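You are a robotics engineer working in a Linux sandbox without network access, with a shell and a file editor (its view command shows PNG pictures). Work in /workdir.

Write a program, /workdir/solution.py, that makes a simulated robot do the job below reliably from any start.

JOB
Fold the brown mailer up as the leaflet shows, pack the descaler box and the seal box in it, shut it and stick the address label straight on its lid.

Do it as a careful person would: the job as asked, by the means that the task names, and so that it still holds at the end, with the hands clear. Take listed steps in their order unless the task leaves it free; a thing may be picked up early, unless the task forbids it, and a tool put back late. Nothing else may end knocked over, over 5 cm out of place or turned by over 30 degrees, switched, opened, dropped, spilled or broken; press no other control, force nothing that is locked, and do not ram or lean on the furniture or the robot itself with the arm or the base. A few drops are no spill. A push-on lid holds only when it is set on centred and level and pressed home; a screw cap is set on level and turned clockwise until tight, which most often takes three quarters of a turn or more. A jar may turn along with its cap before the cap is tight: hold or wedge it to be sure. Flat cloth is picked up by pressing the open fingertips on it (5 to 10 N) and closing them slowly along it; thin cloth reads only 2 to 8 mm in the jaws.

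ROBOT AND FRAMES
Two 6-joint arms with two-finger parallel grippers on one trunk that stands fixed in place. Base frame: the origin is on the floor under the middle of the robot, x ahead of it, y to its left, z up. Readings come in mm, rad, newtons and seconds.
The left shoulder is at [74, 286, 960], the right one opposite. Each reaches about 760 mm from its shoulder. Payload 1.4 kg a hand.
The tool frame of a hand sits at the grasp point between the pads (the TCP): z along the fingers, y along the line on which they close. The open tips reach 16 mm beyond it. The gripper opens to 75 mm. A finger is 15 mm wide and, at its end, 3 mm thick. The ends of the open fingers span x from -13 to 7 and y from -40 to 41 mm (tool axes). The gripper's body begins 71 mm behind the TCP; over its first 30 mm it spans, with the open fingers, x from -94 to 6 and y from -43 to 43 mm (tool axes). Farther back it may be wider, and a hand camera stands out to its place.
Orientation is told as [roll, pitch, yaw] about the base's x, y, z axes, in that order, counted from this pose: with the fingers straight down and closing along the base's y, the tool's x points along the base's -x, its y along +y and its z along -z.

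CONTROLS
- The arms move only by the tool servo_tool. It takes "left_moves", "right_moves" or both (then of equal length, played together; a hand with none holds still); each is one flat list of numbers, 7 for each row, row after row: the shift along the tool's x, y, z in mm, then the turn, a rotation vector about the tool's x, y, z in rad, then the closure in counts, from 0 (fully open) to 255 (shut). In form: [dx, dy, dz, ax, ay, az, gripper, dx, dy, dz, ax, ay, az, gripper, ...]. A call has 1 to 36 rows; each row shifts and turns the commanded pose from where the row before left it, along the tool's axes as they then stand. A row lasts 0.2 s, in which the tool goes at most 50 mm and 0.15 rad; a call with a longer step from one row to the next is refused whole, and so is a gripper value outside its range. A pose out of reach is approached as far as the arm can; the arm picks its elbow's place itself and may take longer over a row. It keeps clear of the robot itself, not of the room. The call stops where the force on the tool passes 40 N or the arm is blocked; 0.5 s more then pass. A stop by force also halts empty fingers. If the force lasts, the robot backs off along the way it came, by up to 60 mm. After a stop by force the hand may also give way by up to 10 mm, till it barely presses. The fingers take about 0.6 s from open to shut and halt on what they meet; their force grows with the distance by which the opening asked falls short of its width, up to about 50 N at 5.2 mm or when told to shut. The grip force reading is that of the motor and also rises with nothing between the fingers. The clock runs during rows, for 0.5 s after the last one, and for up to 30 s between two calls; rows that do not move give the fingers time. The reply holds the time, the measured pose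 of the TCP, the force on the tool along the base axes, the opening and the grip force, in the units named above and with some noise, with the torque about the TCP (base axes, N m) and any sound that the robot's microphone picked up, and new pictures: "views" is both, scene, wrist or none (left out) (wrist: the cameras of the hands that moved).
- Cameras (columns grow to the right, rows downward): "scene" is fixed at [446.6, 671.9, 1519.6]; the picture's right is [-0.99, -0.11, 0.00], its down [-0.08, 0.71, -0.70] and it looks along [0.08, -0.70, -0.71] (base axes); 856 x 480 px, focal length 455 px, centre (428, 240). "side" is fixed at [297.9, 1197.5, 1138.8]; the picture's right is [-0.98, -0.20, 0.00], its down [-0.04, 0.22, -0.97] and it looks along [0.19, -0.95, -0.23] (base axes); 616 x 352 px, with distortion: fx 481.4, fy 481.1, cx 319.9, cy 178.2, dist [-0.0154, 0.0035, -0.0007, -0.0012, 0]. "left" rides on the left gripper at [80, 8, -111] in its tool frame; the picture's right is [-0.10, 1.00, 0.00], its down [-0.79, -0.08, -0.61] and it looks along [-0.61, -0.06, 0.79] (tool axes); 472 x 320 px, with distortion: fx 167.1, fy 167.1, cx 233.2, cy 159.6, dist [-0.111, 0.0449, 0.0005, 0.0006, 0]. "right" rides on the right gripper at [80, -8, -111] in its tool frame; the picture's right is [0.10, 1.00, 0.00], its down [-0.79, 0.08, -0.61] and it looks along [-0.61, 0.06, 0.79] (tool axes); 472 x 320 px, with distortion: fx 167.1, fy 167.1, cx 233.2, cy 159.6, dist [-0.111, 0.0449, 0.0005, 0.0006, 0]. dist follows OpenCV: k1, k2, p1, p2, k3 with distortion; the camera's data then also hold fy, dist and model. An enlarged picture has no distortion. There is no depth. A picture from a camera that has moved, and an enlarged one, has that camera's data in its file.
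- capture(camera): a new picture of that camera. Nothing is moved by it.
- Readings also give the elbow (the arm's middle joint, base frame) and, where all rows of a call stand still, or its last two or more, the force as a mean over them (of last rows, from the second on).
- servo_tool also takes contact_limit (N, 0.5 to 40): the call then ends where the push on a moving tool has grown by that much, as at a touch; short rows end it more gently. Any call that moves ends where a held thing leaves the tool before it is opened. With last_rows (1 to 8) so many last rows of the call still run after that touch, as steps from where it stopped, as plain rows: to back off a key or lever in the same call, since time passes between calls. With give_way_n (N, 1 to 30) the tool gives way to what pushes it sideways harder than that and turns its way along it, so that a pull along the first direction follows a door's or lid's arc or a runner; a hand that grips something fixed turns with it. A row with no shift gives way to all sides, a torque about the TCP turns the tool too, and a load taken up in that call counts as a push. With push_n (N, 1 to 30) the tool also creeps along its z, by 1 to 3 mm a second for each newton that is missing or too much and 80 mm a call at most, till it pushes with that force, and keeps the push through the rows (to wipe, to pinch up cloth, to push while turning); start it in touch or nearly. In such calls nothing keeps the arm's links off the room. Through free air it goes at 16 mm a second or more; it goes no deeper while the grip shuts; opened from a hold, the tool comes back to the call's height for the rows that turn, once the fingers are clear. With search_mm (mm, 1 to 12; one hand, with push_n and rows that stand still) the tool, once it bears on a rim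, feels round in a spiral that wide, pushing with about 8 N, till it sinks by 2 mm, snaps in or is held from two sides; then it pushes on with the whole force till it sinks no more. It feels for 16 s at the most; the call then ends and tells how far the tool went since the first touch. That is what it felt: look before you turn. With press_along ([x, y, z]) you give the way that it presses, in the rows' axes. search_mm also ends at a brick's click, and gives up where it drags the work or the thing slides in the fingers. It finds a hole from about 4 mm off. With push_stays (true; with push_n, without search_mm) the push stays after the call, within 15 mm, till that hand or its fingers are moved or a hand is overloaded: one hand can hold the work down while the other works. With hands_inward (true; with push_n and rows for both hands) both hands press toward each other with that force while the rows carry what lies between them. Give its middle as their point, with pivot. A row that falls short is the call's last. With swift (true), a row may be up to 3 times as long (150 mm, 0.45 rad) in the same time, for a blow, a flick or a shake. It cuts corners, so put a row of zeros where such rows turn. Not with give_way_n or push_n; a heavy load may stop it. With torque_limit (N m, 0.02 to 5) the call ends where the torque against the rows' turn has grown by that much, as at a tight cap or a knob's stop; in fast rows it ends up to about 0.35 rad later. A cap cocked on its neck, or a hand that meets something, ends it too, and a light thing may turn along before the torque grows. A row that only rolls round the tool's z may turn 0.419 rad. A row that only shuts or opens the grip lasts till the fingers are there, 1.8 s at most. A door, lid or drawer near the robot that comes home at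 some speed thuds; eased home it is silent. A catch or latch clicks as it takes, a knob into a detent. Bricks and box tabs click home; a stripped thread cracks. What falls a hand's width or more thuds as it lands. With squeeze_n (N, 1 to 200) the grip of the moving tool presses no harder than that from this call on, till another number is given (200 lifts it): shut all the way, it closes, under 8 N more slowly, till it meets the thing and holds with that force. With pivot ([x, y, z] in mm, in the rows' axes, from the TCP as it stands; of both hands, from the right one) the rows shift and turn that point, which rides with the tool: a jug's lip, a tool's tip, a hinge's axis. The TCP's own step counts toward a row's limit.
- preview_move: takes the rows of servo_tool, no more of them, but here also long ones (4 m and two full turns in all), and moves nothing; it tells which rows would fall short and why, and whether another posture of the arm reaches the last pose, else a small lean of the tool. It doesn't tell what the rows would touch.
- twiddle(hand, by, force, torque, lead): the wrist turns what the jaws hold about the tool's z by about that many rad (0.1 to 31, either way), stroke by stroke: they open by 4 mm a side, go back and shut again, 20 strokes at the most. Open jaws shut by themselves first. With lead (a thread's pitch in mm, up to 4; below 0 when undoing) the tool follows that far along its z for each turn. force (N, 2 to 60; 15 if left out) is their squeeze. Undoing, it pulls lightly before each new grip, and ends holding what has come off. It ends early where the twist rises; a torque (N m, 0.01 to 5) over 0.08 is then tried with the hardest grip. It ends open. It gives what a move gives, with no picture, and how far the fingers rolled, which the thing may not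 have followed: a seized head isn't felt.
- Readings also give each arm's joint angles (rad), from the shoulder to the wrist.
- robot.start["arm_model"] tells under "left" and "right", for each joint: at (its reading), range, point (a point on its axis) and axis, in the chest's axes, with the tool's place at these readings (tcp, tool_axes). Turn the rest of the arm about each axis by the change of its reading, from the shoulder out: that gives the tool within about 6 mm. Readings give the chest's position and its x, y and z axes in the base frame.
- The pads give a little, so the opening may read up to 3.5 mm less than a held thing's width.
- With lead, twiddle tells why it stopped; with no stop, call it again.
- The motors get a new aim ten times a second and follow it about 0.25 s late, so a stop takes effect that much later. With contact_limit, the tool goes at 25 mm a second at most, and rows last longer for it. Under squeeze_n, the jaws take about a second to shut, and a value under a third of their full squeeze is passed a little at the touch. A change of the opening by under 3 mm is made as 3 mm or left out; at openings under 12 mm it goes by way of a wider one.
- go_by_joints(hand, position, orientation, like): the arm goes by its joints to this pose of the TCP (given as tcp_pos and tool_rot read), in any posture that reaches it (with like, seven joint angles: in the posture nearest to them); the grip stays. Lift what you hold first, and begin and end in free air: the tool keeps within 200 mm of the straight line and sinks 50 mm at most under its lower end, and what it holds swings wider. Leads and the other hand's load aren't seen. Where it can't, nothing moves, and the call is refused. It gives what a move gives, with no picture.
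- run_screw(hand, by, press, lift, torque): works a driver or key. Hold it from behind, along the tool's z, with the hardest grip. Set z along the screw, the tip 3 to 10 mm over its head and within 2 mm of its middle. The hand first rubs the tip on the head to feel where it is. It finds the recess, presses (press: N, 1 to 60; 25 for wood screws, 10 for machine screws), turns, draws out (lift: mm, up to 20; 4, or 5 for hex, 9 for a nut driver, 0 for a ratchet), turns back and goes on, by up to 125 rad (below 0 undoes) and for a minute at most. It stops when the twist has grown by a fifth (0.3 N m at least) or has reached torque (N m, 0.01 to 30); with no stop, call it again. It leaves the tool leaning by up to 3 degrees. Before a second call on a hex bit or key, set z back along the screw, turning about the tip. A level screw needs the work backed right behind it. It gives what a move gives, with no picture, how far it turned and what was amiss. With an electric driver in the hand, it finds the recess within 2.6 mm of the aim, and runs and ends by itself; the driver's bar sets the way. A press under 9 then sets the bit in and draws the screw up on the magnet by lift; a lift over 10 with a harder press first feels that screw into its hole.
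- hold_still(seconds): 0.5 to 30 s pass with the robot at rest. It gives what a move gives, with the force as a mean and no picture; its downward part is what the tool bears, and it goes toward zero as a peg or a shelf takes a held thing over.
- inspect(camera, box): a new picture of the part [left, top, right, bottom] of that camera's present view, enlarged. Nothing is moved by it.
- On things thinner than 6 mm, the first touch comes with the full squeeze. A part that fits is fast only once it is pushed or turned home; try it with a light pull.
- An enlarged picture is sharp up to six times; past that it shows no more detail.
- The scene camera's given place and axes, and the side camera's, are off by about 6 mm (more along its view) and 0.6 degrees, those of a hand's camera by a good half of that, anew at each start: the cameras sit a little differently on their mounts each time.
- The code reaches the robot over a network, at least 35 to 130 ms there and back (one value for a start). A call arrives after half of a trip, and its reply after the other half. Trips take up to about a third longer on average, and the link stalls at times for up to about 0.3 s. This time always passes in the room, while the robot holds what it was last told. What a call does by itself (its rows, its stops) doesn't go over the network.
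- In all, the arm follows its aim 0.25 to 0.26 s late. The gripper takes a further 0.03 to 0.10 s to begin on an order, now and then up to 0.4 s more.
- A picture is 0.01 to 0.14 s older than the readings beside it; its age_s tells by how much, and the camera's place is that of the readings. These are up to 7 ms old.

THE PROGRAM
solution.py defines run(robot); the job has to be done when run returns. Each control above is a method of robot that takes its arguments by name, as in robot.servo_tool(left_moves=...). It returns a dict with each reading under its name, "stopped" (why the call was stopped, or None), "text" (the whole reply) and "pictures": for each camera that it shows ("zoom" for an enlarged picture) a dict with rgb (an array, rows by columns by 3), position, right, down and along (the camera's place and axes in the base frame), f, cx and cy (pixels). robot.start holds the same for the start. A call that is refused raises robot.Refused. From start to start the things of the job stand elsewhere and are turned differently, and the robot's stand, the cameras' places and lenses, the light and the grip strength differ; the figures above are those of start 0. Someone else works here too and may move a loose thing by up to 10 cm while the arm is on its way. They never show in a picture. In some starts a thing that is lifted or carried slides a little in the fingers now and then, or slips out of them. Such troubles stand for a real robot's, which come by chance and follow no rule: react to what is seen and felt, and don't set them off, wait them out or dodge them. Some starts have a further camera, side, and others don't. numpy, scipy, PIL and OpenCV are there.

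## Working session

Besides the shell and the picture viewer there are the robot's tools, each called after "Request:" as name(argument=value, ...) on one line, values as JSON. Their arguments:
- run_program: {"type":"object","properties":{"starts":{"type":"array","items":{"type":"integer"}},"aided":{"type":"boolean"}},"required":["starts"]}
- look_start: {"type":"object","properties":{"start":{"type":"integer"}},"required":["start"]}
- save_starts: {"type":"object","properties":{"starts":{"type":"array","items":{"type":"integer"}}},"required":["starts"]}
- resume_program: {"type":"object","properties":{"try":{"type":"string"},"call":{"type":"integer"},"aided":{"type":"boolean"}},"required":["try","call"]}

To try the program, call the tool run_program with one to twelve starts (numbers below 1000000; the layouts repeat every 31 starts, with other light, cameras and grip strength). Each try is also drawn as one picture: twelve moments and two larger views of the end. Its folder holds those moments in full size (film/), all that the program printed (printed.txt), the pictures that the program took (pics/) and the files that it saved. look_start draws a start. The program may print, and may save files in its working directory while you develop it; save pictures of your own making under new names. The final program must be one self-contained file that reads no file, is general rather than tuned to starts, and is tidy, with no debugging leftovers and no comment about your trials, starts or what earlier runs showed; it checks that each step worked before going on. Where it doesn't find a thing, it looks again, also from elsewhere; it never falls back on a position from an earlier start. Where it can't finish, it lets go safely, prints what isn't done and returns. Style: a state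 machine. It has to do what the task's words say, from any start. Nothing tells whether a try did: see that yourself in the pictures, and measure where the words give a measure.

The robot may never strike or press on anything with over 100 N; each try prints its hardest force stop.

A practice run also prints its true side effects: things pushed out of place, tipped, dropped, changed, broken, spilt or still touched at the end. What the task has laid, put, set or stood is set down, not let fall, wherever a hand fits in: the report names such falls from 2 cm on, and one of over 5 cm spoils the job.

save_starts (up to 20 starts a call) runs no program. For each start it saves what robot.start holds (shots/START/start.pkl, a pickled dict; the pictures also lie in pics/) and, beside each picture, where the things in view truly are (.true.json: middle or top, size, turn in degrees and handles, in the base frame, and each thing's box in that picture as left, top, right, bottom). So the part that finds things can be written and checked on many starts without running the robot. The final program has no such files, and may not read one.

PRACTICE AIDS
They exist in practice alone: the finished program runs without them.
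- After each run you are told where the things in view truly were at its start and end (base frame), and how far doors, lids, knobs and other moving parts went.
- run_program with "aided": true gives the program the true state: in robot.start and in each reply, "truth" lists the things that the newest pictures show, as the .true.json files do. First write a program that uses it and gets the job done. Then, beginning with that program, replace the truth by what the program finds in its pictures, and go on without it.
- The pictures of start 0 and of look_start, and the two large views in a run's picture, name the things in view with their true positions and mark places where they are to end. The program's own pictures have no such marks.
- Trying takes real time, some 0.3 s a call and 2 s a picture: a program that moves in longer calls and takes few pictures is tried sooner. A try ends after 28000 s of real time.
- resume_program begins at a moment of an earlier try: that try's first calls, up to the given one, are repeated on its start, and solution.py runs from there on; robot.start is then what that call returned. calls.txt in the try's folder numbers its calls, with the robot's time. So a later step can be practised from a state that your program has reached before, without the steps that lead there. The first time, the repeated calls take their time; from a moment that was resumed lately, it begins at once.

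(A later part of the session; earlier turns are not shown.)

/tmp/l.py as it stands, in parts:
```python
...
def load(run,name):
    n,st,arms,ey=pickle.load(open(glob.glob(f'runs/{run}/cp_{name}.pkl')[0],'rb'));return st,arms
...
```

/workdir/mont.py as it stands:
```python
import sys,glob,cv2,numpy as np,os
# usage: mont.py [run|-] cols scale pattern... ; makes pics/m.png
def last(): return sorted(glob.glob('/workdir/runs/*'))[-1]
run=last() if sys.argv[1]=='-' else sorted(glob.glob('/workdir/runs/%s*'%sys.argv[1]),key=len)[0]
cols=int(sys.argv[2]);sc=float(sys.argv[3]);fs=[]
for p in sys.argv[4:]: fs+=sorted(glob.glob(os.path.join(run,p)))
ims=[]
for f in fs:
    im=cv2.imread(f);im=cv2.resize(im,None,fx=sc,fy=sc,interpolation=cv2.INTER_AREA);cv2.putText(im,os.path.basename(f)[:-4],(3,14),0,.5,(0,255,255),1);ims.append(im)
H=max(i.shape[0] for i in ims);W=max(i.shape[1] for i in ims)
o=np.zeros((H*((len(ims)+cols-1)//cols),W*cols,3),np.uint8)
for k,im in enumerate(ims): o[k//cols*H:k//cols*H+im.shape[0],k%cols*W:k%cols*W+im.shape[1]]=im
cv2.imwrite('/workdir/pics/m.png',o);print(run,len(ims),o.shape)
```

View /workdir/runs/136_start189/film.png

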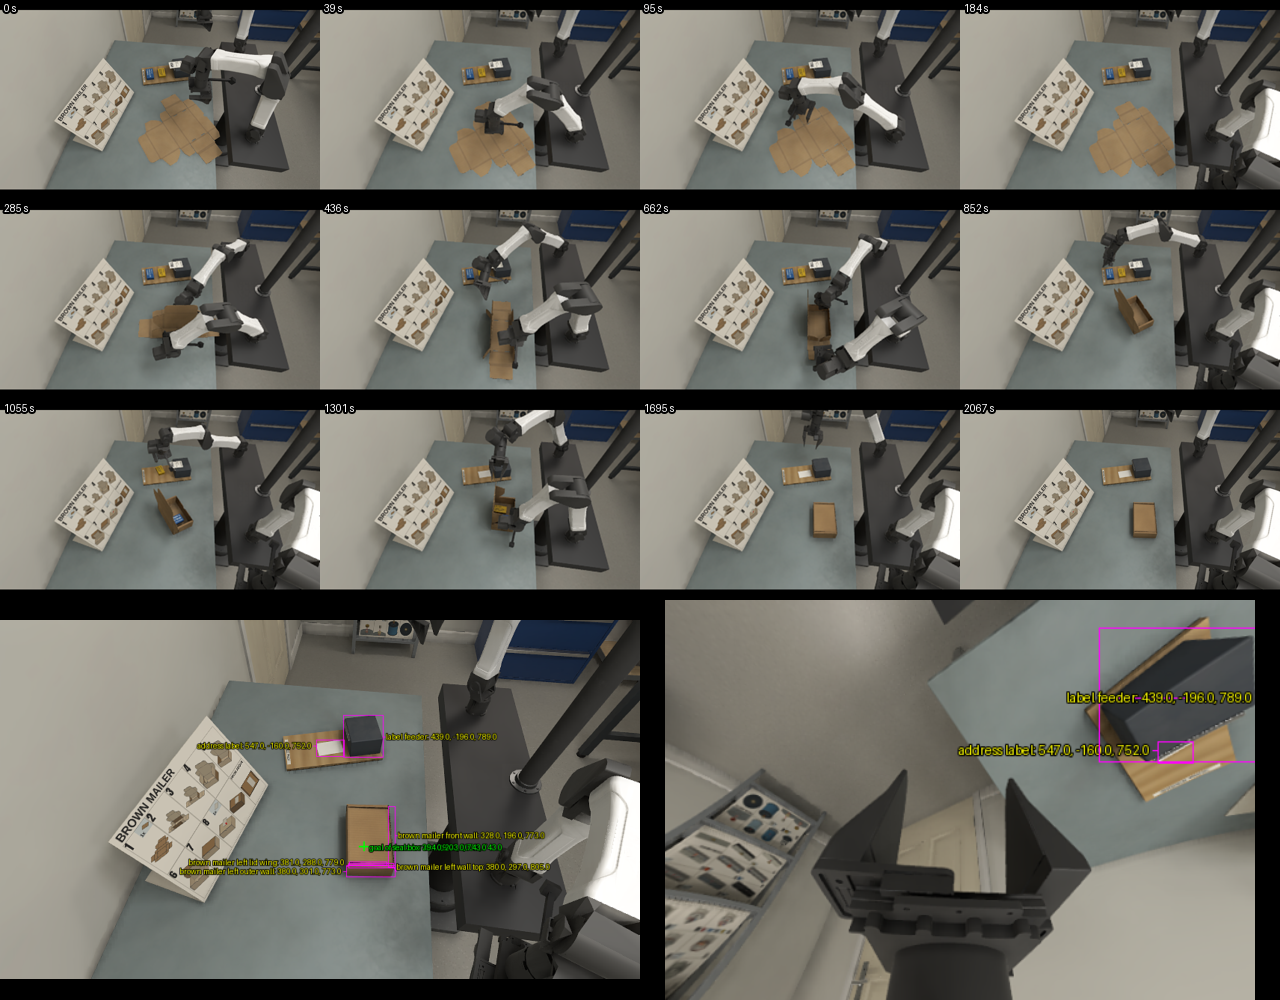

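```bash
cd /workdir && awk '$2>880 && $2<1160' runs/136_start189/calls.txt | awk '{printf "%s:%s:%s ", $1,$2,substr($4,1,4)} END{print ""}'; ls runs/136_start189/pics | grep png | tr '\n' ' '
```

```text
550:892.5:serv 551:893.4:serv 552:894.4:serv 553:895.3:serv 554:896.3:serv 555:897.3:serv 556:898.4:serv 557:899.4:serv 558:901.2:serv 559:902.1:serv 560:903.7:serv 561:906.2:serv 562:907.2:hold 563:907.3:capt 564:909.9:serv 565:910.9:hold 566:911.0:capt 567:922.0:serv 568:923.0:serv 569:924.0:serv 570:924.9:serv 571:926.1:serv 572:927.1:serv 573:928.0:serv 574:929.8:serv 575:930.7:serv 576:932.5:serv 577:936.0:serv 578:937.0:hold 579:937.0:capt 580:943.2:serv 581:944.3:hold 582:944.3:capt 583:948.0:serv 584:949.2:serv 585:950.2:serv 586:951.3:serv 587:952.4:serv 588:953.4:serv 589:953.4:capt 590:954.6:serv 591:955.7:serv 592:956.7:serv 593:957.7:serv 594:958.6:serv 595:959.6:serv 596:960.6:serv 597:961.5:serv 598:964.7:serv 599:966.5:serv 600:969.7:serv 601:969.8:insp 602:969.8:capt 603:973.9:serv 604:974.9:serv 605:975.9:serv 606:976.9:serv 607:977.8:serv 608:979.2:serv 609:980.1:serv 610:981.5:serv 611:983.5:serv 612:984.8:serv 613:987.0:serv 614:992.8:serv 615:993.9:hold 616:994.0:capt 617:994.2:insp 618:994.2:capt 619:998.7:serv 620:999.8:hold 621:999.8:capt 622:1033.5:serv 623:1034.7:serv 624:1035.6:serv 625:1036.7:serv 626:1037.9:serv 627:1039.0:serv 628:1040.0:serv 629:1041.9:serv 630:1042.8:serv 631:1044.4:serv 632:1048.2:serv 633:1049.2:hold 634:1049.3:capt 635:1055.2:serv 636:1056.4:serv 637:1057.4:serv 638:1058.3:serv 639:1058.4:capt 640:1059.6:serv 641:1060.6:serv 642:1061.6:serv 643:1062.6:serv 644:1063.7:serv 645:1064.8:serv 646:1065.8:serv 647:1066.7:serv 648:1068.9:serv 649:1069.7:go_b 650:1070.4:go_b 651:1071.2:serv 652:1072.8:serv 653:1073.5:serv 654:1074.7:serv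 655:1075.8:serv 656:1080.2:serv 657:1080.2:insp 658:1087.0:serv 659:1088.0:hold 660:1088.1:capt 661:1088.1:insp 662:1088.2:capt 663:1089.2:insp 664:1089.3:capt 665:1095.9:serv 666:1101.4:serv 667:1101.5:insp 668:1101.6:capt 669:1104.0:serv 670:1105.0:serv 671:1106.3:serv 672:1107.7:serv 673:1108.7:serv 674:1109.7:serv 675:1111.6:serv 676:1113.0:serv 677:1115.2:serv 678:1121.0:serv 679:1122.1:hold 680:1122.1:capt 681:1122.4:insp 682:1122.5:capt 683:1128.9:serv 684:1128.9:insp 685:1135.7:serv 686:1136.6:serv 687:1137.6:serv 688:1138.5:serv 689:1139.5:serv 690:1140.9:serv 691:1141.8:serv 692:1142.8:serv 693:1145.3:serv 694:1146.9:serv 695:1147.9:serv 696:1148.8:serv 697:1149.8:serv 698:1150.8:serv 699:1151.7:serv 700:1157.3:serv 701:1158.3:serv 702:1159.3:serv 
000_left.png 000_right.png 000_scene.png 000_side.png 003_scene.png 024_scene.png 038_scene.png 039_zoom.png 043_left.png 047_left.png 051_left.png 054_left.png 058_left.png 062_left.png 065_left.png 069_left.png 073_left.png 076_left.png 080_left.png 086_right.png 089_right.png 093_right.png 096_right.png 1002_right.png 1005_right.png 1008_right.png 100_right.png 1011_right.png 1014_right.png 1017_right.png 1020_right.png 1023_right.png 1026_right.png 1028_zoom.png 1029_zoom.png 1032_right.png 1036_right.png 1039_right.png 103_right.png 1042_right.png 1045_right.png 1050_zoom.png 1053_left.png 1054_zoom.png 1055_left.png 1056_zoom.png 1057_left.png 1061_right.png 1064_right.png 1067_right.png 1070_right.png 1073_right.png 1076_right.png 1079_right.png 107_right.png 1083_right.png 1086_right.png 1088_zoom.png 1089_zoom.png 1092_right.png 1095_right.png 1098_right.png 1101_right.png 1104_right.png 1109_zoom.png 110_right.png 1112_left.png 1113_zoom.png 1114_left.png 1115_zoom.png 1116_left.png 1120_right.png 1123_right.png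 1126_right.png 1129_right.png 1133_right.png 1136_right.png 1139_right.png 113_right.png 1142_right.png 1145_right.png 1147_zoom.png 1148_zoom.png 1151_right.png 1154_right.png 1157_right.png 1160_right.png 1163_right.png 1168_zoom.png 1171_left.png 1172_zoom.png 1173_left.png 1174_zoom.png 1175_left.png 1179_right.png 117_right.png 1183_right.png 1186_right.png 1189_right.png 1192_right.png 1195_right.png 1198_right.png 1201_right.png 1204_right.png 1206_zoom.png 1207_zoom.png 120_right.png 1210_right.png 1213_right.png 1216_right.png 1219_right.png 1222_right.png 1227_zoom.png 1230_left.png 1231_zoom.png 1232_left.png 1233_zoom.png 1234_left.png 1239_right.png 123_zoom.png 1242_right.png 1245_right.png 1248_right.png 1251_right.png 1254_right.png 1257_right.png 1260_right.png 1263_right.png 1265_zoom.png 1266_zoom.png 1269_right.png 1272_right.png 1275_right.png 1278_right.png 1281_right.png 142_zoom.png 143_left.png 144_right.png 156_zoom.png 157_left.png 173_zoom.png 174_left.png 175_right.png 205_zoom.png 206_left.png 224_zoom.png 225_left.png 226_right.png 254_zoom.png 255_left.png 256_right.png 270_zoom.png 271_left.png 272_right.png 288_zoom.png 289_left.png 324_zoom.png 325_left.png 326_right.png 360_zoom.png 361_left.png 362_right.png 375_zoom.png 376_left.png 377_right.png 422_zoom.png 423_left.png 424_right.png 444_zoom.png 445_left.png 446_right.png 472_zoom.png 473_left.png 474_right.png 499_zoom.png 500_left.png 501_right.png 539_zoom.png 540_left.png 541_right.png 564_zoom.png 567_right.png 571_right.png 574_right.png 577_right.png 580_right.png 583_right.png 597_right.png 600_right.png 615_right.png 618_right.png 631_right.png 634_right.png 642_right.png 654_zoom.png 655_right.png 669_right.png 670_zoom.png 671_right.png 675_right.png 688_right.png 694_right.png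 712_zoom.png 715_left.png 716_zoom.png 717_left.png 718_zoom.png 719_left.png 722_zoom.png 723_right.png 736_right.png 737_zoom.png 738_right.png 740_zoom.png 770_zoom.png 771_left.png 772_right.png 799_zoom.png 800_left.png 801_right.png 819_zoom.png 820_left.png 854_zoom.png 855_left.png 856_right.png 859_zoom.png 860_left.png 861_right.png 879_zoom.png 880_left.png 881_right.png 889_zoom.png 890_left.png 901_zoom.png 931_zoom.png 939_zoom.png 942_right.png 946_right.png 949_right.png 952_right.png 955_right.png 958_right.png 961_right.png 964_right.png 967_right.png 969_zoom.png 970_zoom.png 973_right.png 976_right.png 979_right.png 982_right.png 985_right.png 991_zoom.png 994_left.png 995_zoom.png 996_left.png 997_zoom.png 998_left.png 
```

```bash
cd /workdir && python3 mont.py 136_start189 4 0.75 pics/600_right.png pics/615_right.png pics/618_right.png pics/631_right.png pics/634_right.png pics/642_right.png pics/655_right.png pics/669_right.png pics/671_right.png pics/675_right.png pics/688_right.png pics/694_right.png; cat runs/136_start189/pics/669_right.json | head -c 600
```

```text
/workdir/runs/136_start189 12 (720, 1416, 3)
{"position": [422.2, 77.2, 985.0], "right": [-0.5004, -0.7, -0.5096], "down": [-0.7966, 0.1414, 0.5878], "along": [-0.3393, 0.7, -0.6283], "f": 167.1, "cx": 233.2, "cy": 159.6, "fy": 167.1, "dist": [-0.111, 0.0449, 0.0005, 0.0006, 0], "model": "radial", "age_s": 0.104}
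```

View /workdir/pics/m.png

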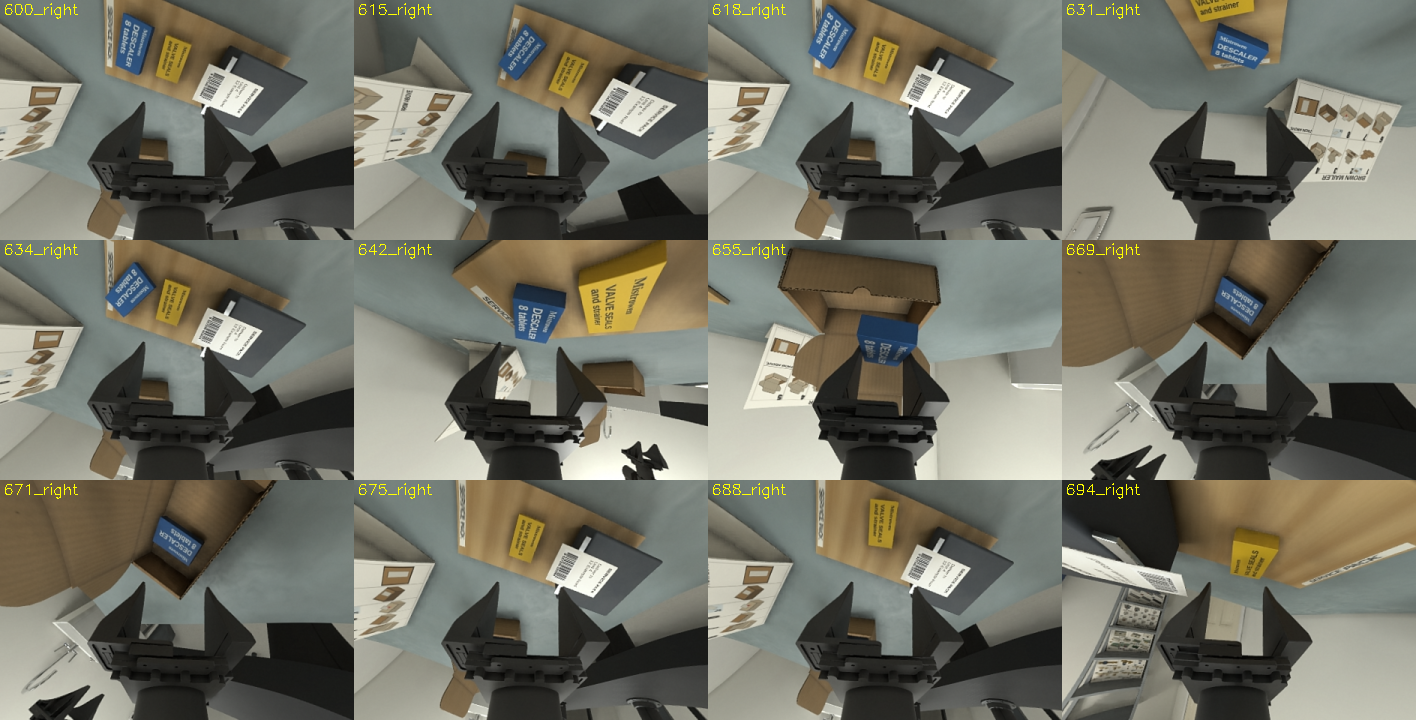

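```bash
cd /workdir && python3 mont.py 136_start189 4 0.75 pics/694_right.png pics/712_zoom.png pics/715_left.png pics/716_zoom.png pics/718_zoom.png pics/722_zoom.png pics/723_right.png pics/736_right.png pics/738_right.png; python3 - <<'EOF'
import json
for n in ('675','688','694','723'):
    print(n,json.load(open(f'/workdir/runs/136_start189/pics/{n}_right.json')))
EOF
sed -n 615,665p runs/136_start189/calls.txt | tr '\n' ';'; grep -v "^$" runs/136_start189/printed.txt | head
```

```text
/workdir/runs/136_start189 9 (1080, 2568, 3)
675 {'position': [549.4, -228.5, 1009.3], 'right': [-0.8638, -0.4645, -0.1953], 'down': [-0.478, 0.6328, 0.6092], 'along': [-0.1594, 0.6195, -0.7686], 'f': 167.1, 'cx': 233.2, 'cy': 159.6, 'fy': 167.1, 'dist': [-0.111, 0.0449, 0.0005, 0.0006, 0], 'model': 'radial', 'age_s': 0.083}
688 {'position': [549.7, -229.7, 1016.6], 'right': [-0.8603, -0.4651, -0.2088], 'down': [-0.488, 0.6325, 0.6016], 'along': [-0.1478, 0.6194, -0.7711], 'f': 167.1, 'cx': 233.2, 'cy': 159.6, 'fy': 167.1, 'dist': [-0.111, 0.0449, 0.0005, 0.0006, 0], 'model': 'radial', 'age_s': 0.099}
694 {'position': [529.4, -58.0, 855.9], 'right': [0.8738, 0.486, -0.0166], 'down': [0.1233, -0.1884, 0.9743], 'along': [0.4704, -0.8534, -0.2245], 'f': 167.1, 'cx': 233.2, 'cy': 159.6, 'fy': 167.1, 'dist': [-0.111, 0.0449, 0.0005, 0.0006, 0], 'model': 'radial', 'age_s': 0.086}
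723 {'position': [300.1, 55.5, 915.9], 'right': [-0.5557, 0.8302, 0.0453], 'down': [0.166, 0.0573, 0.9845], 'along': [0.8146, 0.5546, -0.1697], 'f': 167.1, 'cx': 233.2, 'cy': 159.6, 'fy': 167.1, 'dist': [-0.111, 0.0449, 0.0005, 0.0006, 0], 'model': 'radial', 'age_s': 0.085}
615 993.9 s hold_still;616 994.0 s capture;617 994.2 s inspect;618 994.2 s capture;619 998.7 s servo_tool;620 999.8 s hold_still;621 999.8 s capture;622 1033.5 s servo_tool;623 1034.7 s servo_tool;624 1035.6 s servo_tool;625 1036.7 s servo_tool;626 1037.9 s servo_tool;627 1039.0 s servo_tool;628 1040.0 s servo_tool;629 1041.9 s servo_tool;630 1042.8 s servo_tool;631 1044.4 s servo_tool;632 1048.2 s servo_tool;633 1049.2 s hold_still;634 1049.3 s capture;635 1055.2 s servo_tool;636 1056.4 s servo_tool;637 1057.4 s servo_tool;638 1058.3 s servo_tool;639 1058.4 s capture;640 1059.6 s servo_tool;641 1060.6 s servo_tool;642 1061.6 s servo_tool;643 1062.6 s servo_tool;644 1063.7 s servo_tool;645 1064.8 s servo_tool;646 1065.8 s servo_tool;647 1066.7 s servo_tool;648 1068.9 s servo_tool;649 1069.7 s go_by_joints;650 1070.4 s go_by_joints;651 1071.2 s servo_tool;652 1072.8 s servo_tool;653 1073.5 s servo_tool;654 1074.7 s servo_tool;655 1075.8 s servo_tool;656 1080.2 s servo_tool;657 1080.2 s inspect;658 1087.0 s servo_tool;659 1088.0 s hold_still;660 1088.1 s capture;661 1088.1 s inspect;662 1088.2 s capture;663 1089.2 s inspect;664 1089.3 s capture;665 1095.9 s servo_tool;Trouble in packing: the right hand cannot reach [ 581. -189.  846.]
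Trouble in peeling label: the address label was not found
Trouble in peeling label: the address label was not found
Trouble in peeling label: the address label was not found
Trouble in peeling label: the address label was not found
Trouble in peeling label: the address label was not found
Trouble in peeling label: the address label was not found
Not done: peeling label, and the steps after it
```

View /workdir/pics/m.png

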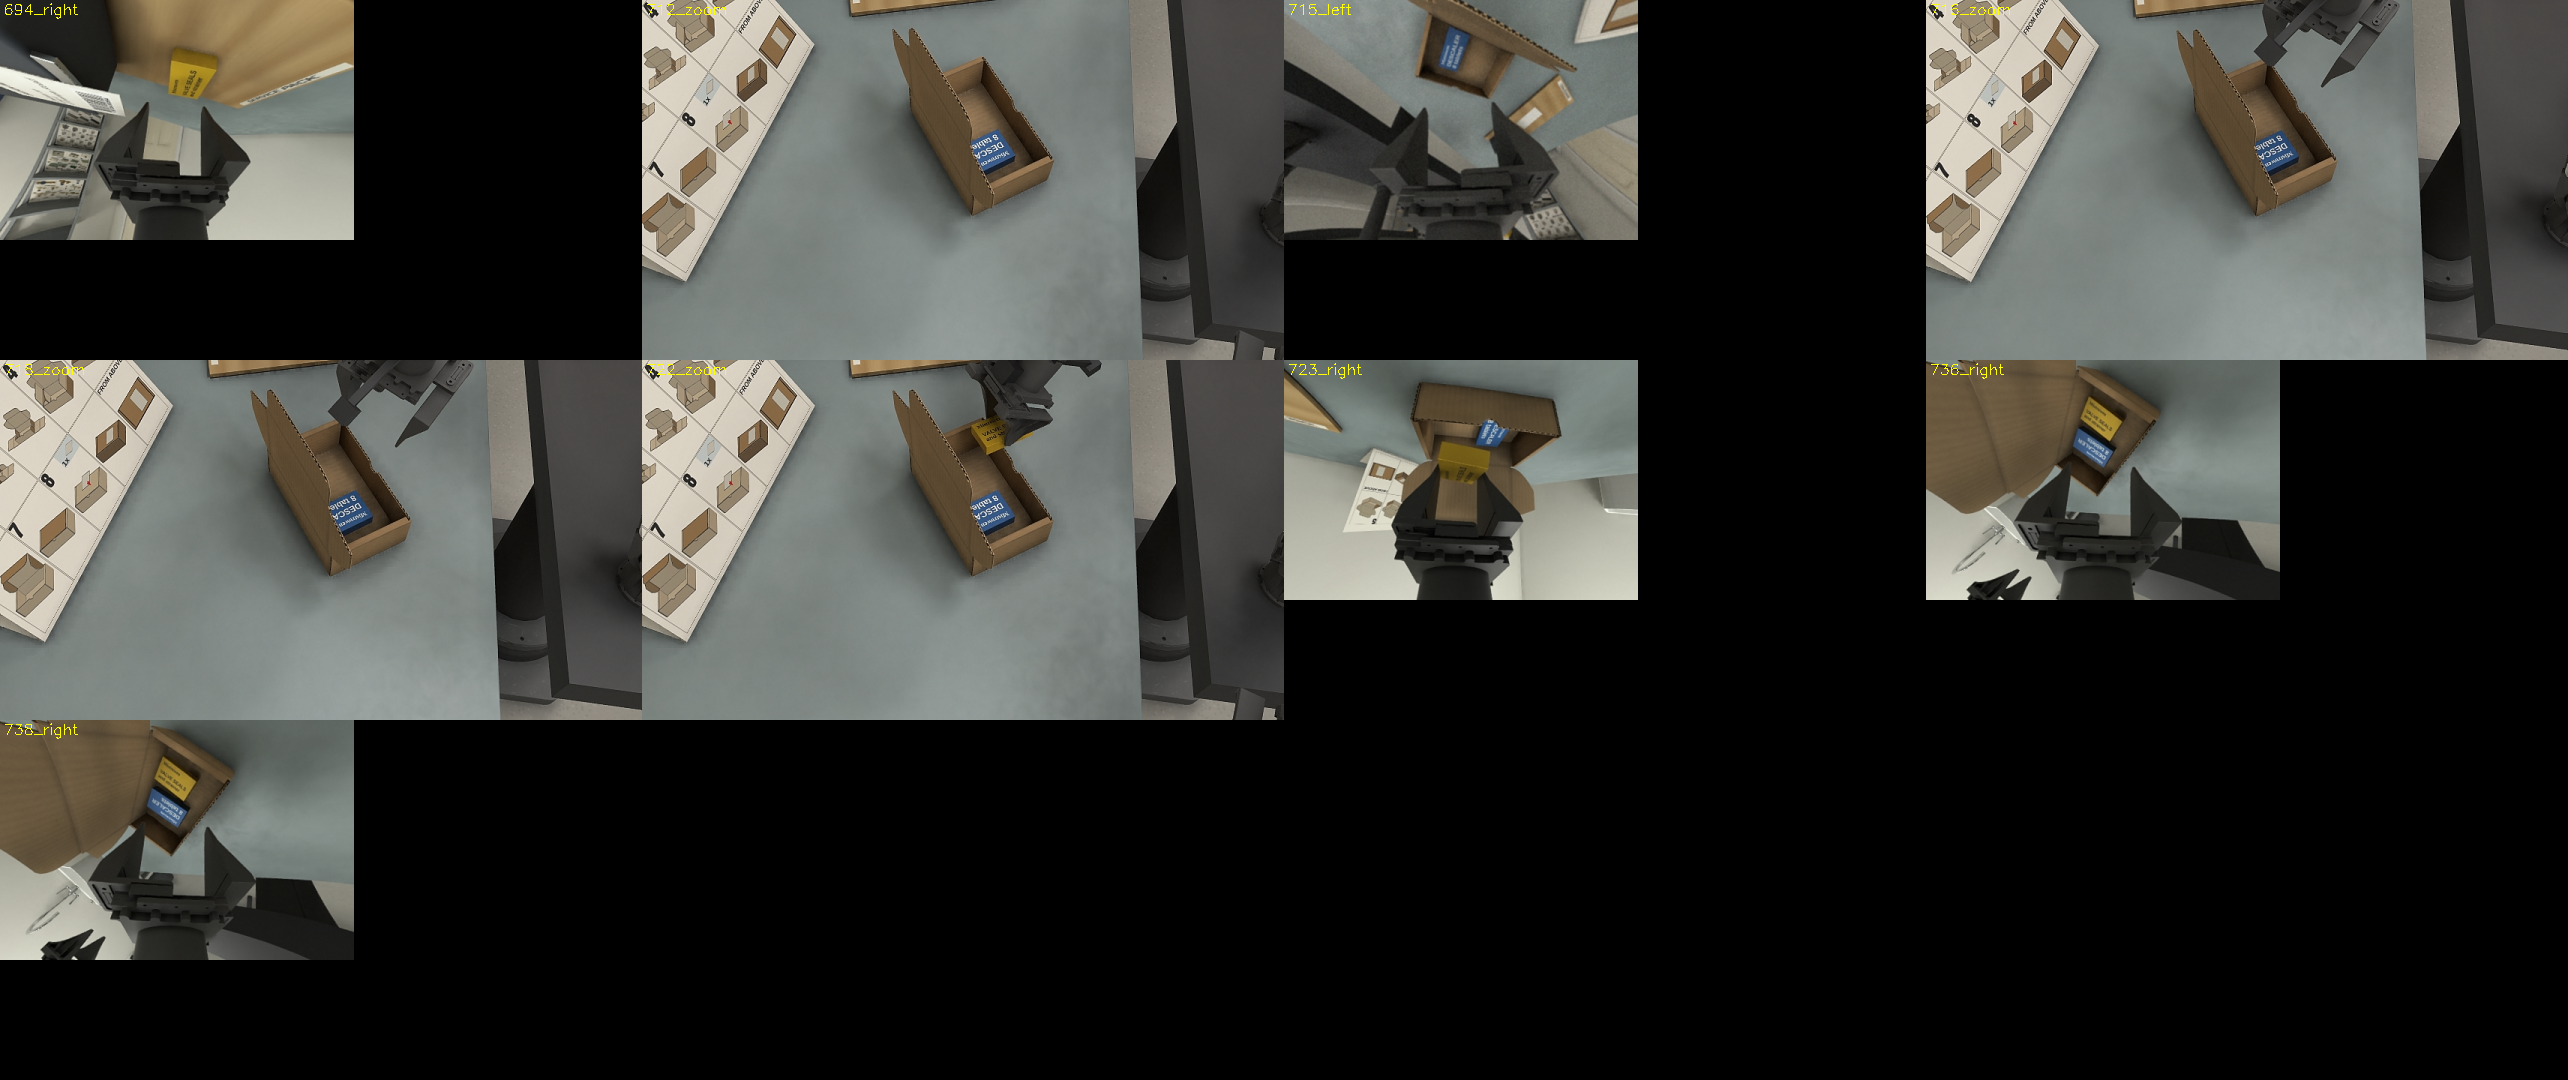

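```bash
cd /workdir && sed -n 95,400p src/arms.py
```

```text
    s = spheres[5:]
    return (np.hypot(np.maximum(s[:, 0] - 178, 0), np.maximum(abs(s[:, 2] - 850) - 50, 0)) - s[:, 3]).min()


class Goal:
    """Where a point of the tool is to be, how the tool is turned, its opening, and the force it exerts there."""

    def __init__(self, point, axes, gap=0.0, at=TIP, force=(0, 0, 0)):
        self.point, self.axes, self.gap = np.array(point, float), axes, float(gap)
        self.at, self.force = np.array(at, float), np.array(force, float)

    @property
    def position(self):
        return self.point - self.axes @ self.at

    def but(self, **changes):
        return Goal(**{**vars(self), **changes})

    def shifted(self, shift, **changes):
        return self.but(point=self.point + shift, **changes)

    def held_at(self, at):
        return self.but(point=self.position + self.axes @ at, at=at)

    def turned(self, centre, turn, **changes):
        return self.but(point=centre + turn @ (self.point - centre), axes=turn @ self.axes).but(**changes)

    def carried(self, start, end, **changes):
        """This goal, moved along with a thing from one frame to another."""
        return self.but(point=end(start.local(self.point)), axes=end.axes @ start.axes.T @ self.axes, **changes)

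    def toward(self, other, t):
        start = self.held_at(other.at)
        return other.but(point=start.point + t * (other.point - start.point), force=start.force + t * (other.force - start.force),
                         axes=start.axes @ rotation(t * rotation_vector(start.axes.T @ other.axes)))


class Arm:
    """One arm: its readings, its present aim, and how its true pose differs from the read one."""

    holding, adrift, load = False, False, np.zeros((0, 4))

    def __init__(self, side, reply):
        self.side = side
        self.errors = np.zeros(17)  # joint zeros, shift and tilt of the shoulder, shift and turn of the camera
        self.read(reply)
        self.resync()

    @property
    def loaded(self):
        return self.holding and len(self.load) > 0

    def unload(self):
        self.holding, self.load = False, Arm.load

    def read(self, reply):
        axes = Rotation.from_euler("xyz", reply[self.side + "_tool_rot"]).as_matrix() * [-1, 1, -1]
        self.joints = arm_joints(self.side, vec(*reply[self.side + "_tcp_pos"]), axes)
        self.gap, self.posture = reply[self.side + "_finger_gap"], list(reply[self.side + "_joint angles"])
        self.wrench = np.r_[reply[self.side + "_contact_force"], 1000 * vec(*reply[self.side + "_ft_torque"])]

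    def resync(self):
        """Takes the aim from the readings: it lies as far beyond the joints as it must to make the force that is read."""
        force = -self.wrench[:3] * (np.linalg.norm(self.wrench[:3]) > BLOCKED)
        self.aim, self.trim = self.joints + SERVO_GIVE * (force @ jacobian(self.side, self.joints, np.zeros(3))[:3]), np.zeros(6)
        self.goal = Goal(*self.pose(), gap=getattr(self, "goal", self).gap, at=np.zeros(3))

    def bent(self, joints):
        strain = self.aim - joints
        return joints + sag(self.side, joints) - strain * LINK_GIVE / SERVO_GIVE - JOINT_PLAY * np.tanh(strain / 0.003)

    def pose_at(self, bent, errors):
        position, axes, _ = arm_points(self.side, bent + errors[:6])
        tilt, base = rotation([*errors[9:11], 0]), SHOULDER[self.side]
        return base + errors[6:9] + tilt @ (position - base), tilt @ axes

    def pose(self):
        return self.pose_at(self.bent(self.joints), self.errors)

    def point(self, at=TIP):
        position, axes = self.pose()
        return position + axes @ at

    def joints_for(self, goal):
        tilt, base = rotation([*self.errors[9:11], 0]), SHOULDER[self.side]
        q = arm_joints(self.side, base + (goal.position - base - self.errors[6:9]) @ tilt, tilt.T @ goal.axes, 0.29) - self.errors[:6]
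        return q - sag(self.side, q)

    def aim_for(self, goal):
        q = self.joints_for(goal)
        torques = goal.force @ jacobian(self.side, q, goal.at)[:3]
        strain = abs(SERVO_GIVE * torques + self.trim).max()
        aim = q + ((SERVO_GIVE + LINK_GIVE) * torques + self.trim) * MOST_STRAIN / max(strain, MOST_STRAIN)
        return np.clip(aim, JOINT_LOW + 0.01, JOINT_HIGH - 0.01)

    def strain(self, goal):
        """How far the aim for a goal lies from where the hand is."""
        return np.linalg.norm(arm_points(self.side, self.aim_for(goal))[0] - arm_points(self.side, self.joints)[0])

    def goal_at(self, joints, **rest):
        return Goal(*self.pose_at(joints + sag(self.side, joints), self.errors), at=np.zeros(3), **rest)

    def reaches(self, goal):
        """Whether the arm comes at least near to a goal."""
        joints = self.joints_for(goal)
        return joint_room(joints) > -0.15 and np.linalg.norm(self.goal_at(joints).position - goal.position) < 20

    def spheres(self, joints=None, gap=None):
        """Spheres that cover the arm and its load, as it stands or at other joint angles."""
        joints = (self.joints if joints is None else joints) + self.errors[:6]
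        spheres = arm_spheres(self.side, joints, self.gap if gap is None else gap)
        if self.loaded:
            position, axes, _ = arm_points(self.side, joints)
            spheres = np.vstack([spheres, np.c_[position + self.load[:, :3] @ axes.T, self.load[:, 3]]])
        return spheres + [*self.errors[6:9], 0]

    def push(self):
        """The force that the tool exerts, reckoned from how far the joints stay behind their aim."""
        weight = 1 / vec(1, 1.5, 1.5, 0.25, 0.15, 0.15)
        lever = jacobian(self.side, self.joints, self.goal.at)[:3].T
        return np.linalg.lstsq(lever * weight[:, None], (self.aim - self.joints) / SERVO_GIVE * weight, rcond=None)[0]

    def miss(self, pressed=()):
        """Shift and turn from the true pose to the goal, without the shift along the directions pressed."""
        position, axes = self.pose()
        shift = self.goal.point - position - axes @ self.goal.at
        for direction in pressed:
            shift -= unit(direction) * (shift @ unit(direction))
        return np.r_[shift, rotation_vector(self.goal.axes @ axes.T)]

    def correct(self, pressed=(), gain=1.0):
        weight = vec(1, 1, 1, 150, 150, 150)
        motion = jacobian(self.side, self.joints, self.goal.at) * weight[:, None]
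        change = np.linalg.solve(motion.T @ motion + 25.0**2 * np.eye(6), motion.T @ (weight * self.miss(pressed)))
        limit = vec(0.04, 0.04, 0.05, 0.15, 0.15, 0.1)
        self.trim = np.clip(self.trim + gain * change, -limit, limit)


class Hands:
    """Moves both arms, in true coordinates."""

    def __init__(self, robot):
        self.robot, self.heard = robot, ""
        self.arms = {side: Arm(side, robot.start) for side in SHOULDER}

    def __getitem__(self, side):
        return self.arms[side]

    def take(self, reply):
        for arm in self.arms.values():
            arm.read(reply)
        self.heard += reply.get("heard") or ""
        return reply

    def anchor(self, side):
        """Commands the pose that an arm is in, so that its aim is known exactly again; if that is refused, the aim is estimated."""
        arm = self[side]
        arm.resync()
        joints, (position, axes, _) = arm.joints, arm_points(side, arm.joints)
        try:
            reply = self.robot.go_by_joints(hand=side, position=position.tolist(), like=arm.posture,
                                            orientation=Rotation.from_matrix(axes * [-1, 1, -1]).as_euler("xyz").tolist())
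            arm.aim, arm.adrift = joints, bool(self.take(reply)["stopped"])
        except self.robot.Refused:
            arm.adrift = True

    def move(self, speed=150.0, turn=35.0, dwell=0, options=None, **paths):
        """Each hand named goes straight from goal to goal; speed in mm and turn in degrees a second."""
        paths = {side: path if isinstance(path, list) else [path] for side, path in paths.items()}
        steps = {side: [] for side in paths}
        last = {side: self[side].goal for side in paths}
        for k in range(max(map(len, paths.values()))):
            goals = {side: path[min(k, len(path) - 1)] for side, path in paths.items()}
            seconds = 0.01
            for side, goal in goals.items():
                a, b = (arm_points(side, self[side].aim_for(g)) for g in (last[side], goal))
                seconds = max(seconds, np.linalg.norm(a[0] - b[0]) / speed,
                              np.degrees(np.linalg.norm(rotation_vector(a[1].T @ b[1]))) / turn)
            count = int(np.ceil(seconds / 0.2))
            for side, goal in goals.items():
                steps[side] += [last[side].toward(goal, (i + 1) / count) for i in range(count)]
            last = goals
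        self.play({side: goals + goals[-1:] * dwell for side, goals in steps.items()}, options or {})

    def rows_for(self, steps):
        """The rows that take the hands through their goals: for each hand, the row itself and the aim and goal at its end."""
        rows, aims = [], {side: self[side].aim for side in steps}
        for index, goals in enumerate(dict(zip(steps, row)) for row in zip(*steps.values())):
            targets, legs = {side: self[side].aim_for(goal) for side, goal in goals.items()}, {}
            for side in steps:
                if not self[side].reaches(goals[side]):
                    raise Trouble(f"the {side} hand cannot reach {goals[side].point.round()}")
                (p0, r0, _), (p1, r1, _) = arm_points(side, aims[side]), arm_points(side, targets[side])
                legs[side] = (p1 - p0) @ r0, rotation_vector(r0.T @ r1)
            count = int(max(max(np.linalg.norm(shift) / 49, np.linalg.norm(turn) / 0.148) for shift, turn in legs.values())) + 1
            for i in range(count):
                rows.append({side: ([*(shift @ rotation(turn * i / count) / count), *(turn / count),
                                     round(255 * (1 - np.clip(goals[side].gap / OPEN, 0, 1)))],
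                                    aims[side] + (targets[side] - aims[side]) * (i + 1) / count, goals[side])
                             for side, (shift, turn) in legs.items()} | {"step": index, "whole": i == count - 1})
            aims = targets
        return rows

    def play(self, steps, options, retries=1):
        """Sends the rows. Where a call is cut short, the hands take up their aims again and go on from there, once."""
        rows = self.rows_for(steps)
        while rows:
            size = max(i for i, row in enumerate(rows[:36]) if row["whole"]) + 1
            batch, rows = rows[:size], rows[size:]
            moves = {side + "_moves": [float(v) for row in batch for v in row[side][0]] for side in steps}
            reply = self.take(self.robot.servo_tool(views="none", **moves, **options))
            for side in steps:
                _, self[side].aim, self[side].goal = batch[-1][side]
            cut = reply["stopped"] or next((reply[key] for key in reply if "out of reach" in key), None)
            if cut:
                idle = {side: (arm.goal, arm.trim) for side, arm in self.arms.items() if side not in steps and reply["stopped"]}
                for side in [*steps, *idle]:
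                    self.anchor(side)
                for side, (goal, self[side].trim) in idle.items():
                    self.bear_down(side, goal)
                near = all(np.linalg.norm(self[side].point(goals[-1].at) - goals[-1].point) < 12 for side, goals in steps.items())
                lost = [side for side in steps if "left the tool" in cut and side in cut.split(":")[0] and self[side].holding]
                for side in lost:
                    self[side].unload()
                if lost or not (retries or near):
                    raise Trouble(f"a move was cut short: {cut}")
                if retries:
                    row = re.search(r"row (\d+)", cut)
                    step = batch[min(int(row[1]), size) - 1 if row else -1]["step"]
                    self.play({side: goals[step:] for side, goals in steps.items()}, options, retries - 1)
                return

    def settle(self, side, pressed=(), within=0.7, tries=4):
        """Corrects the aim until the hand is at its goal, other than along the directions it presses."""
        arm = self[side]
        for _ in range(tries):
            miss, trim = arm.miss(pressed), arm.trim
            if np.linalg.norm(miss[:3]) < within and np.linalg.norm(miss[3:]) < 0.02:
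                break
            arm.correct(pressed)
            self.move(dwell=1, **{side: arm.goal})
            if (arm.push() - arm.goal.force) @ unit(miss[:3]) > BLOCKED:
                arm.trim = trim
                self.move(**{side: arm.goal})
                break

    def track(self, side, goals, pressed=(), speed=60.0):
        """Follows the goals one by one, correcting the aim on the way."""
        for goal in goals:
            self.move(speed=speed, **{side: goal})
            self[side].correct(pressed(goal) if callable(pressed) else pressed, gain=0.6)

    def bear_down(self, side, goal):
        """Takes a hand to a goal close by; where its arm counts as blocked by the force, it presses a little softer or harder."""
        for share in (1, 0.85, 1.15, 0.7):
            self.move(speed=80, **{side: goal.but(force=share * goal.force)})
            if self[side].goal.force.any() == goal.force.any():
                break

    def press(self, dwell=1, **forces):
        """Each hand named exerts a force from where it now is."""
        goals = {}
        for side, force in forces.items():
            arm = self[side]
            arm.trim, goals[side] = np.zeros(6), arm.goal.but(point=arm.point(arm.goal.at), force=force)
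        self.move(speed=80, dwell=dwell, **goals)

    def wait(self, seconds=0.5):
        self.take(self.robot.hold_still(seconds=seconds))
```

```bash
cd /workdir && grep -n "def grasping" -A8 old/solution_121.py; grep -n "def pick" -A28 old/solution_121.py;  grep -n "def best_grasp" -A14 old/solution_121.py; grep -n "def close_on" -A22 src/*.py | cut -d- -f3-; for s in 160 163 165 166; do echo $s; ls runs/136_start$s/pics | grep "right.png" | awk -F_ '$1>540 && $1<900' | sort -n | tr '\n' ' '; echo; done
```

```text
2070:    def grasping(self, carton, way, gap, rise=0.0):
2071-        """The goal with the fingers astride a carton; the way tells toward which end they lean and how far,
2072-        how far they roll, and how far short of its middle they take it."""
2073-        end, lean, roll, short = way
2074-        place = carton.place.within(0, 0, -carton.size[2], end)
2075-        return Goal(place(2 - short, 0, 2 + rise), place.axes @ about(X, roll) @ leaning(lean, 0, -X), gap, TIP_CORNER)
2076-
2077-    def best_grasp(self, carton, blocks):
2078-        """The room that the best way of taking a carton leaves, and that way."""
2146:    def pick(self, carton, way, play=20):
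2147-        """Takes a carton and lifts it, unless a last look shows that it has been moved."""
2148-        hands, gap = self.hands, carton.size[1] + play
2149-        self.swing("right", self.grasping(carton, way, gap, 110))
2150-        hands.move(right=self.grasping(carton, way, gap, 45))
2151-        hands.settle("right", within=2)
2152-        view = self.eyes.hand_view("right")
2153-        seen, share = fit_thing([view], carton, {}, 4)
2154-        if share < 0.4 or np.linalg.norm(seen.place.origin - carton.place.origin) > 12:
2155-            return hands.move(right=self.grasping(carton, way, gap, 110))
2156-        goal = self.grasping(seen, way, gap)
2157-        hands.move(speed=100, right=goal.shifted(22 * Z))
2158-        hands.settle("right", within=1.5)
2159-        hands.move(speed=60, right=goal)
2160-        hands.settle("right", within=1.5, tries=2)
2161-        self.close_on("right", goal, carton.size[1] - 6, PACKING_SQUEEZE)
2162-        grip = Goal(*hands["right"].pose(), 0, np.zeros(3))
2163-        ends = seen.place(np.outer((-1, 0, 1), X) * (seen.size[0] / 2 - 18) - 4 * Z)
2164-        hands["right"].load = np.c_[(ends - grip.position) @ grip.axes, np.full(3, 24)]
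2165-        self.taken_at["right"], self.in_hand = goal, (carton, way)
2166-        hands.move(speed=100, right=goal.shifted(110 * Z, gap=0))
2167-
2168-    def put(self):
2169-        """Lowers the carton that is in hand into the mailer, brings it up against the back wall and sets it down."""
2170-        hands, (carton, (_, lean, _, short)) = self.hands, self.in_hand
2171-
2172-        def setting_down():
2173-            spot = PACKING_PLACES[carton.name], HALF_DEPTH + 2 - carton.size[0] / 2
2174-            there = carton.at(self.mailer.place.within(*spot, CARD + carton.size[2], 90))
2077:    def best_grasp(self, carton, blocks):
2078-        """The room that the best way of taking a carton leaves, and that way."""
2079-        def merit(way):
2080-            room = min(self.room("right", [self.grasping(carton, way, carton.size[1] + 20, rise)], blocks, slack=slack)
2081-                       for rise, slack in ((0, 4), (25, 7), (55, 12), (110, 17)))
2082-            return min(room, 12) - abs(way[1] - PACKING_LEAN) / 4 - abs(way[2]) / 5 - way[3] / 5, way
2083-
2084-        return max(merit((end, lean, roll, short)) for end in (0, 180) for roll in (0, -6, 6, -11, 11)
2085-                   for lean, short in ((32, 0), (38, 0), (44, 0), (27, 18), (32, 15), (38, 12)))
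2086-
2087-    def nudging(self, carton, spot, way, blocks):
2088-        """The goals by which the shut fingertips push a carton a little by a spot of its side, or None where they have no room."""
2089-        spot, way, best = carton.place(spot + (5 - carton.size[2]) * Z), carton.place.axes @ way, (0, None)
2090-        for lean in (0, 15, 30, 42, 52):
2091-            for axes in (about(Z, bearing) @ leaning(lean, 0, vec(*polar(facing), 0))
src/folding.py:241:    def close_on(self, side, goal, least=1.2, squeeze=40):
        self.hands.move(dwell=5, options={"squeeze_n": squeeze}, **{side: goal.but(gap=0)})
        if self.hands[side].gap < least:
            raise Trouble(f"the {side} hand closed on nothing")
        self.hands[side].holding = True

    def take_over(self, side, grip, way, least, spot):
        """A hand comes down along a wall and closes on it; the hand that held the mailer till then lets go."""
        self.swing(side, grip.shifted(1.6 * way))
        self.hands.move(speed=100, **{side: grip.shifted(way)})
        self.hands.settle(side, within=1.5)
        self.hands.move(speed=80, **{side: grip})
        self.hands.settle(side, within=1.5)
        self.close_on(side, grip, least)
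        self.release()
        self.note_hold(side, spot)

    def hold_front(self, across, skew):
        """The left hand takes the front wall, unless it holds the mailer already, and sets that wall upright."""
        if self.held and self.held[0] == "left":
            return
        mailer, spot = self.mailer, vec(across, -HALF_DEPTH, 0)
        grip = mailer.gripping("front", (across, -103), skew * U, 36)
160
551_right.png 554_right.png 557_right.png 560_right.png 563_right.png 567_right.png 579_right.png 582_right.png 598_right.png 601_right.png 614_right.png 617_right.png 629_right.png 632_right.png 644_right.png 647_right.png 652_right.png 675_right.png 678_right.png 684_right.png 708_right.png 711_right.png 718_right.png 744_right.png 747_right.png 752_right.png 778_right.png 781_right.png 786_right.png 797_right.png 812_right.png 814_right.png 817_right.png 833_right.png 845_right.png 858_right.png 864_right.png 877_right.png 892_right.png 894_right.png 
163
547_right.png 572_right.png 575_right.png 578_right.png 581_right.png 584_right.png 587_right.png 591_right.png 605_right.png 618_right.png 620_right.png 623_right.png 627_right.png 650_right.png 654_right.png 679_right.png 684_right.png 710_right.png 715_right.png 739_right.png 743_right.png 757_right.png 771_right.png 773_right.png 802_right.png 833_right.png 886_right.png 892_right.png 
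165
561_right.png 586_right.png 589_right.png 592_right.png 596_right.png 599_right.png 602_right.png 605_right.png 608_right.png 611_right.png 614_right.png 619_right.png 626_right.png 643_right.png 645_right.png 648_right.png 653_right.png 674_right.png 678_right.png 704_right.png 708_right.png 731_right.png 738_right.png 764_right.png 768_right.png 794_right.png 801_right.png 812_right.png 825_right.png 827_right.png 857_right.png 890_right.png 
166
543_right.png 546_right.png 549_right.png 552_right.png 555_right.png 560_right.png 573_right.png 586_right.png 588_right.png 591_right.png 596_right.png 623_right.png 627_right.png 651_right.png 655_right.png 677_right.png 681_right.png 707_right.png 711_right.png 724_right.png 738_right.png 740_right.png 770_right.png 802_right.png 856_right.png 863_right.png 882_right.png 
```

```bash
cd /workdir && python3 - <<'EOF'
import cv2,numpy as np,json
rows=[]
for s,ns in ((166,(591,596,627,655,681,711)),(163,(623,627,654,684,715,743)),(160,(647,652,684,718,752,786))):
    r=[]
    for n in ns:
        im=cv2.resize(cv2.imread(f'runs/136_start{s}/pics/{n}_right.png'),None,fx=.6,fy=.6,interpolation=cv2.INTER_AREA);cv2.putText(im,f'{s} {n}',(3,14),0,.5,(0,255,255),1);r.append(im)
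        j=json.load(open(f'runs/136_start{s}/pics/{n}_right.json'));print(s,n,j['position'],j['right'],j['along'])
    rows.append(np.hstack(r))
cv2.imwrite('pics/m.png',np.vstack(rows))
EOF
```

```text
166 591 [398.5, -241.8, 1017.5] [0.978, 0.2028, 0.0508] [0.136, -0.4327, -0.8912]
166 596 [318.8, -134.6, 833.0] [0.7733, 0.6313, 0.0594] [0.6334, -0.7652, -0.1154]
166 627 [318.9, -135.6, 834.3] [0.7733, 0.6309, 0.0631] [0.6333, -0.7641, -0.1226]
166 655 [317.0, -134.5, 833.1] [0.7719, 0.633, 0.0591] [0.6351, -0.7634, -0.1176]
166 681 [317.8, -134.7, 834.4] [0.7731, 0.6313, 0.0632] [0.6338, -0.7639, -0.1215]
166 711 [316.5, -140.5, 846.5] [0.7684, 0.6359, 0.0727] [0.6348, -0.7429, -0.2123]
163 623 [605.4, -266.8, 983.5] [-0.8219, -0.479, -0.3085] [-0.2268, 0.7718, -0.5941]
163 627 [482.3, -86.0, 850.5] [0.2428, 0.9513, -0.1896] [0.9306, -0.2837, -0.2316]
163 654 [482.4, -85.5, 849.3] [0.2449, 0.95, -0.1935] [0.9309, -0.2861, -0.2268]
163 684 [483.7, -83.6, 849.9] [0.2444, 0.9504, -0.1925] [0.9314, -0.2853, -0.226]
163 715 [483.8, -84.1, 852.1] [0.2499, 0.9492, -0.1913] [0.929, -0.2907, -0.2291]
163 743 [483.2, -86.1, 850.7] [0.2401, 0.9519, -0.19] [0.9315, -0.281, -0.2308]
160 647 [592.6, -244.8, 976.6] [-0.8462, -0.4741, -0.2433] [-0.2599, 0.7658, -0.5883]
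160 652 [584.2, -169.4, 835.7] [-0.8422, 0.4978, -0.2068] [0.5312, 0.8318, -0.1612]
160 684 [582.6, -170.2, 835.3] [-0.8424, 0.4983, -0.2052] [0.5311, 0.8318, -0.1611]
160 718 [583.5, -170.4, 838.4] [-0.8401, 0.5, -0.2102] [0.5342, 0.8298, -0.1615]
160 752 [583.4, -170.7, 835.4] [-0.8432, 0.4965, -0.2059] [0.5292, 0.8341, -0.1559]
160 786 [586.9, -171.7, 836.5] [-0.8527, 0.5099, -0.1137] [0.5222, 0.8375, -0.1607]
```

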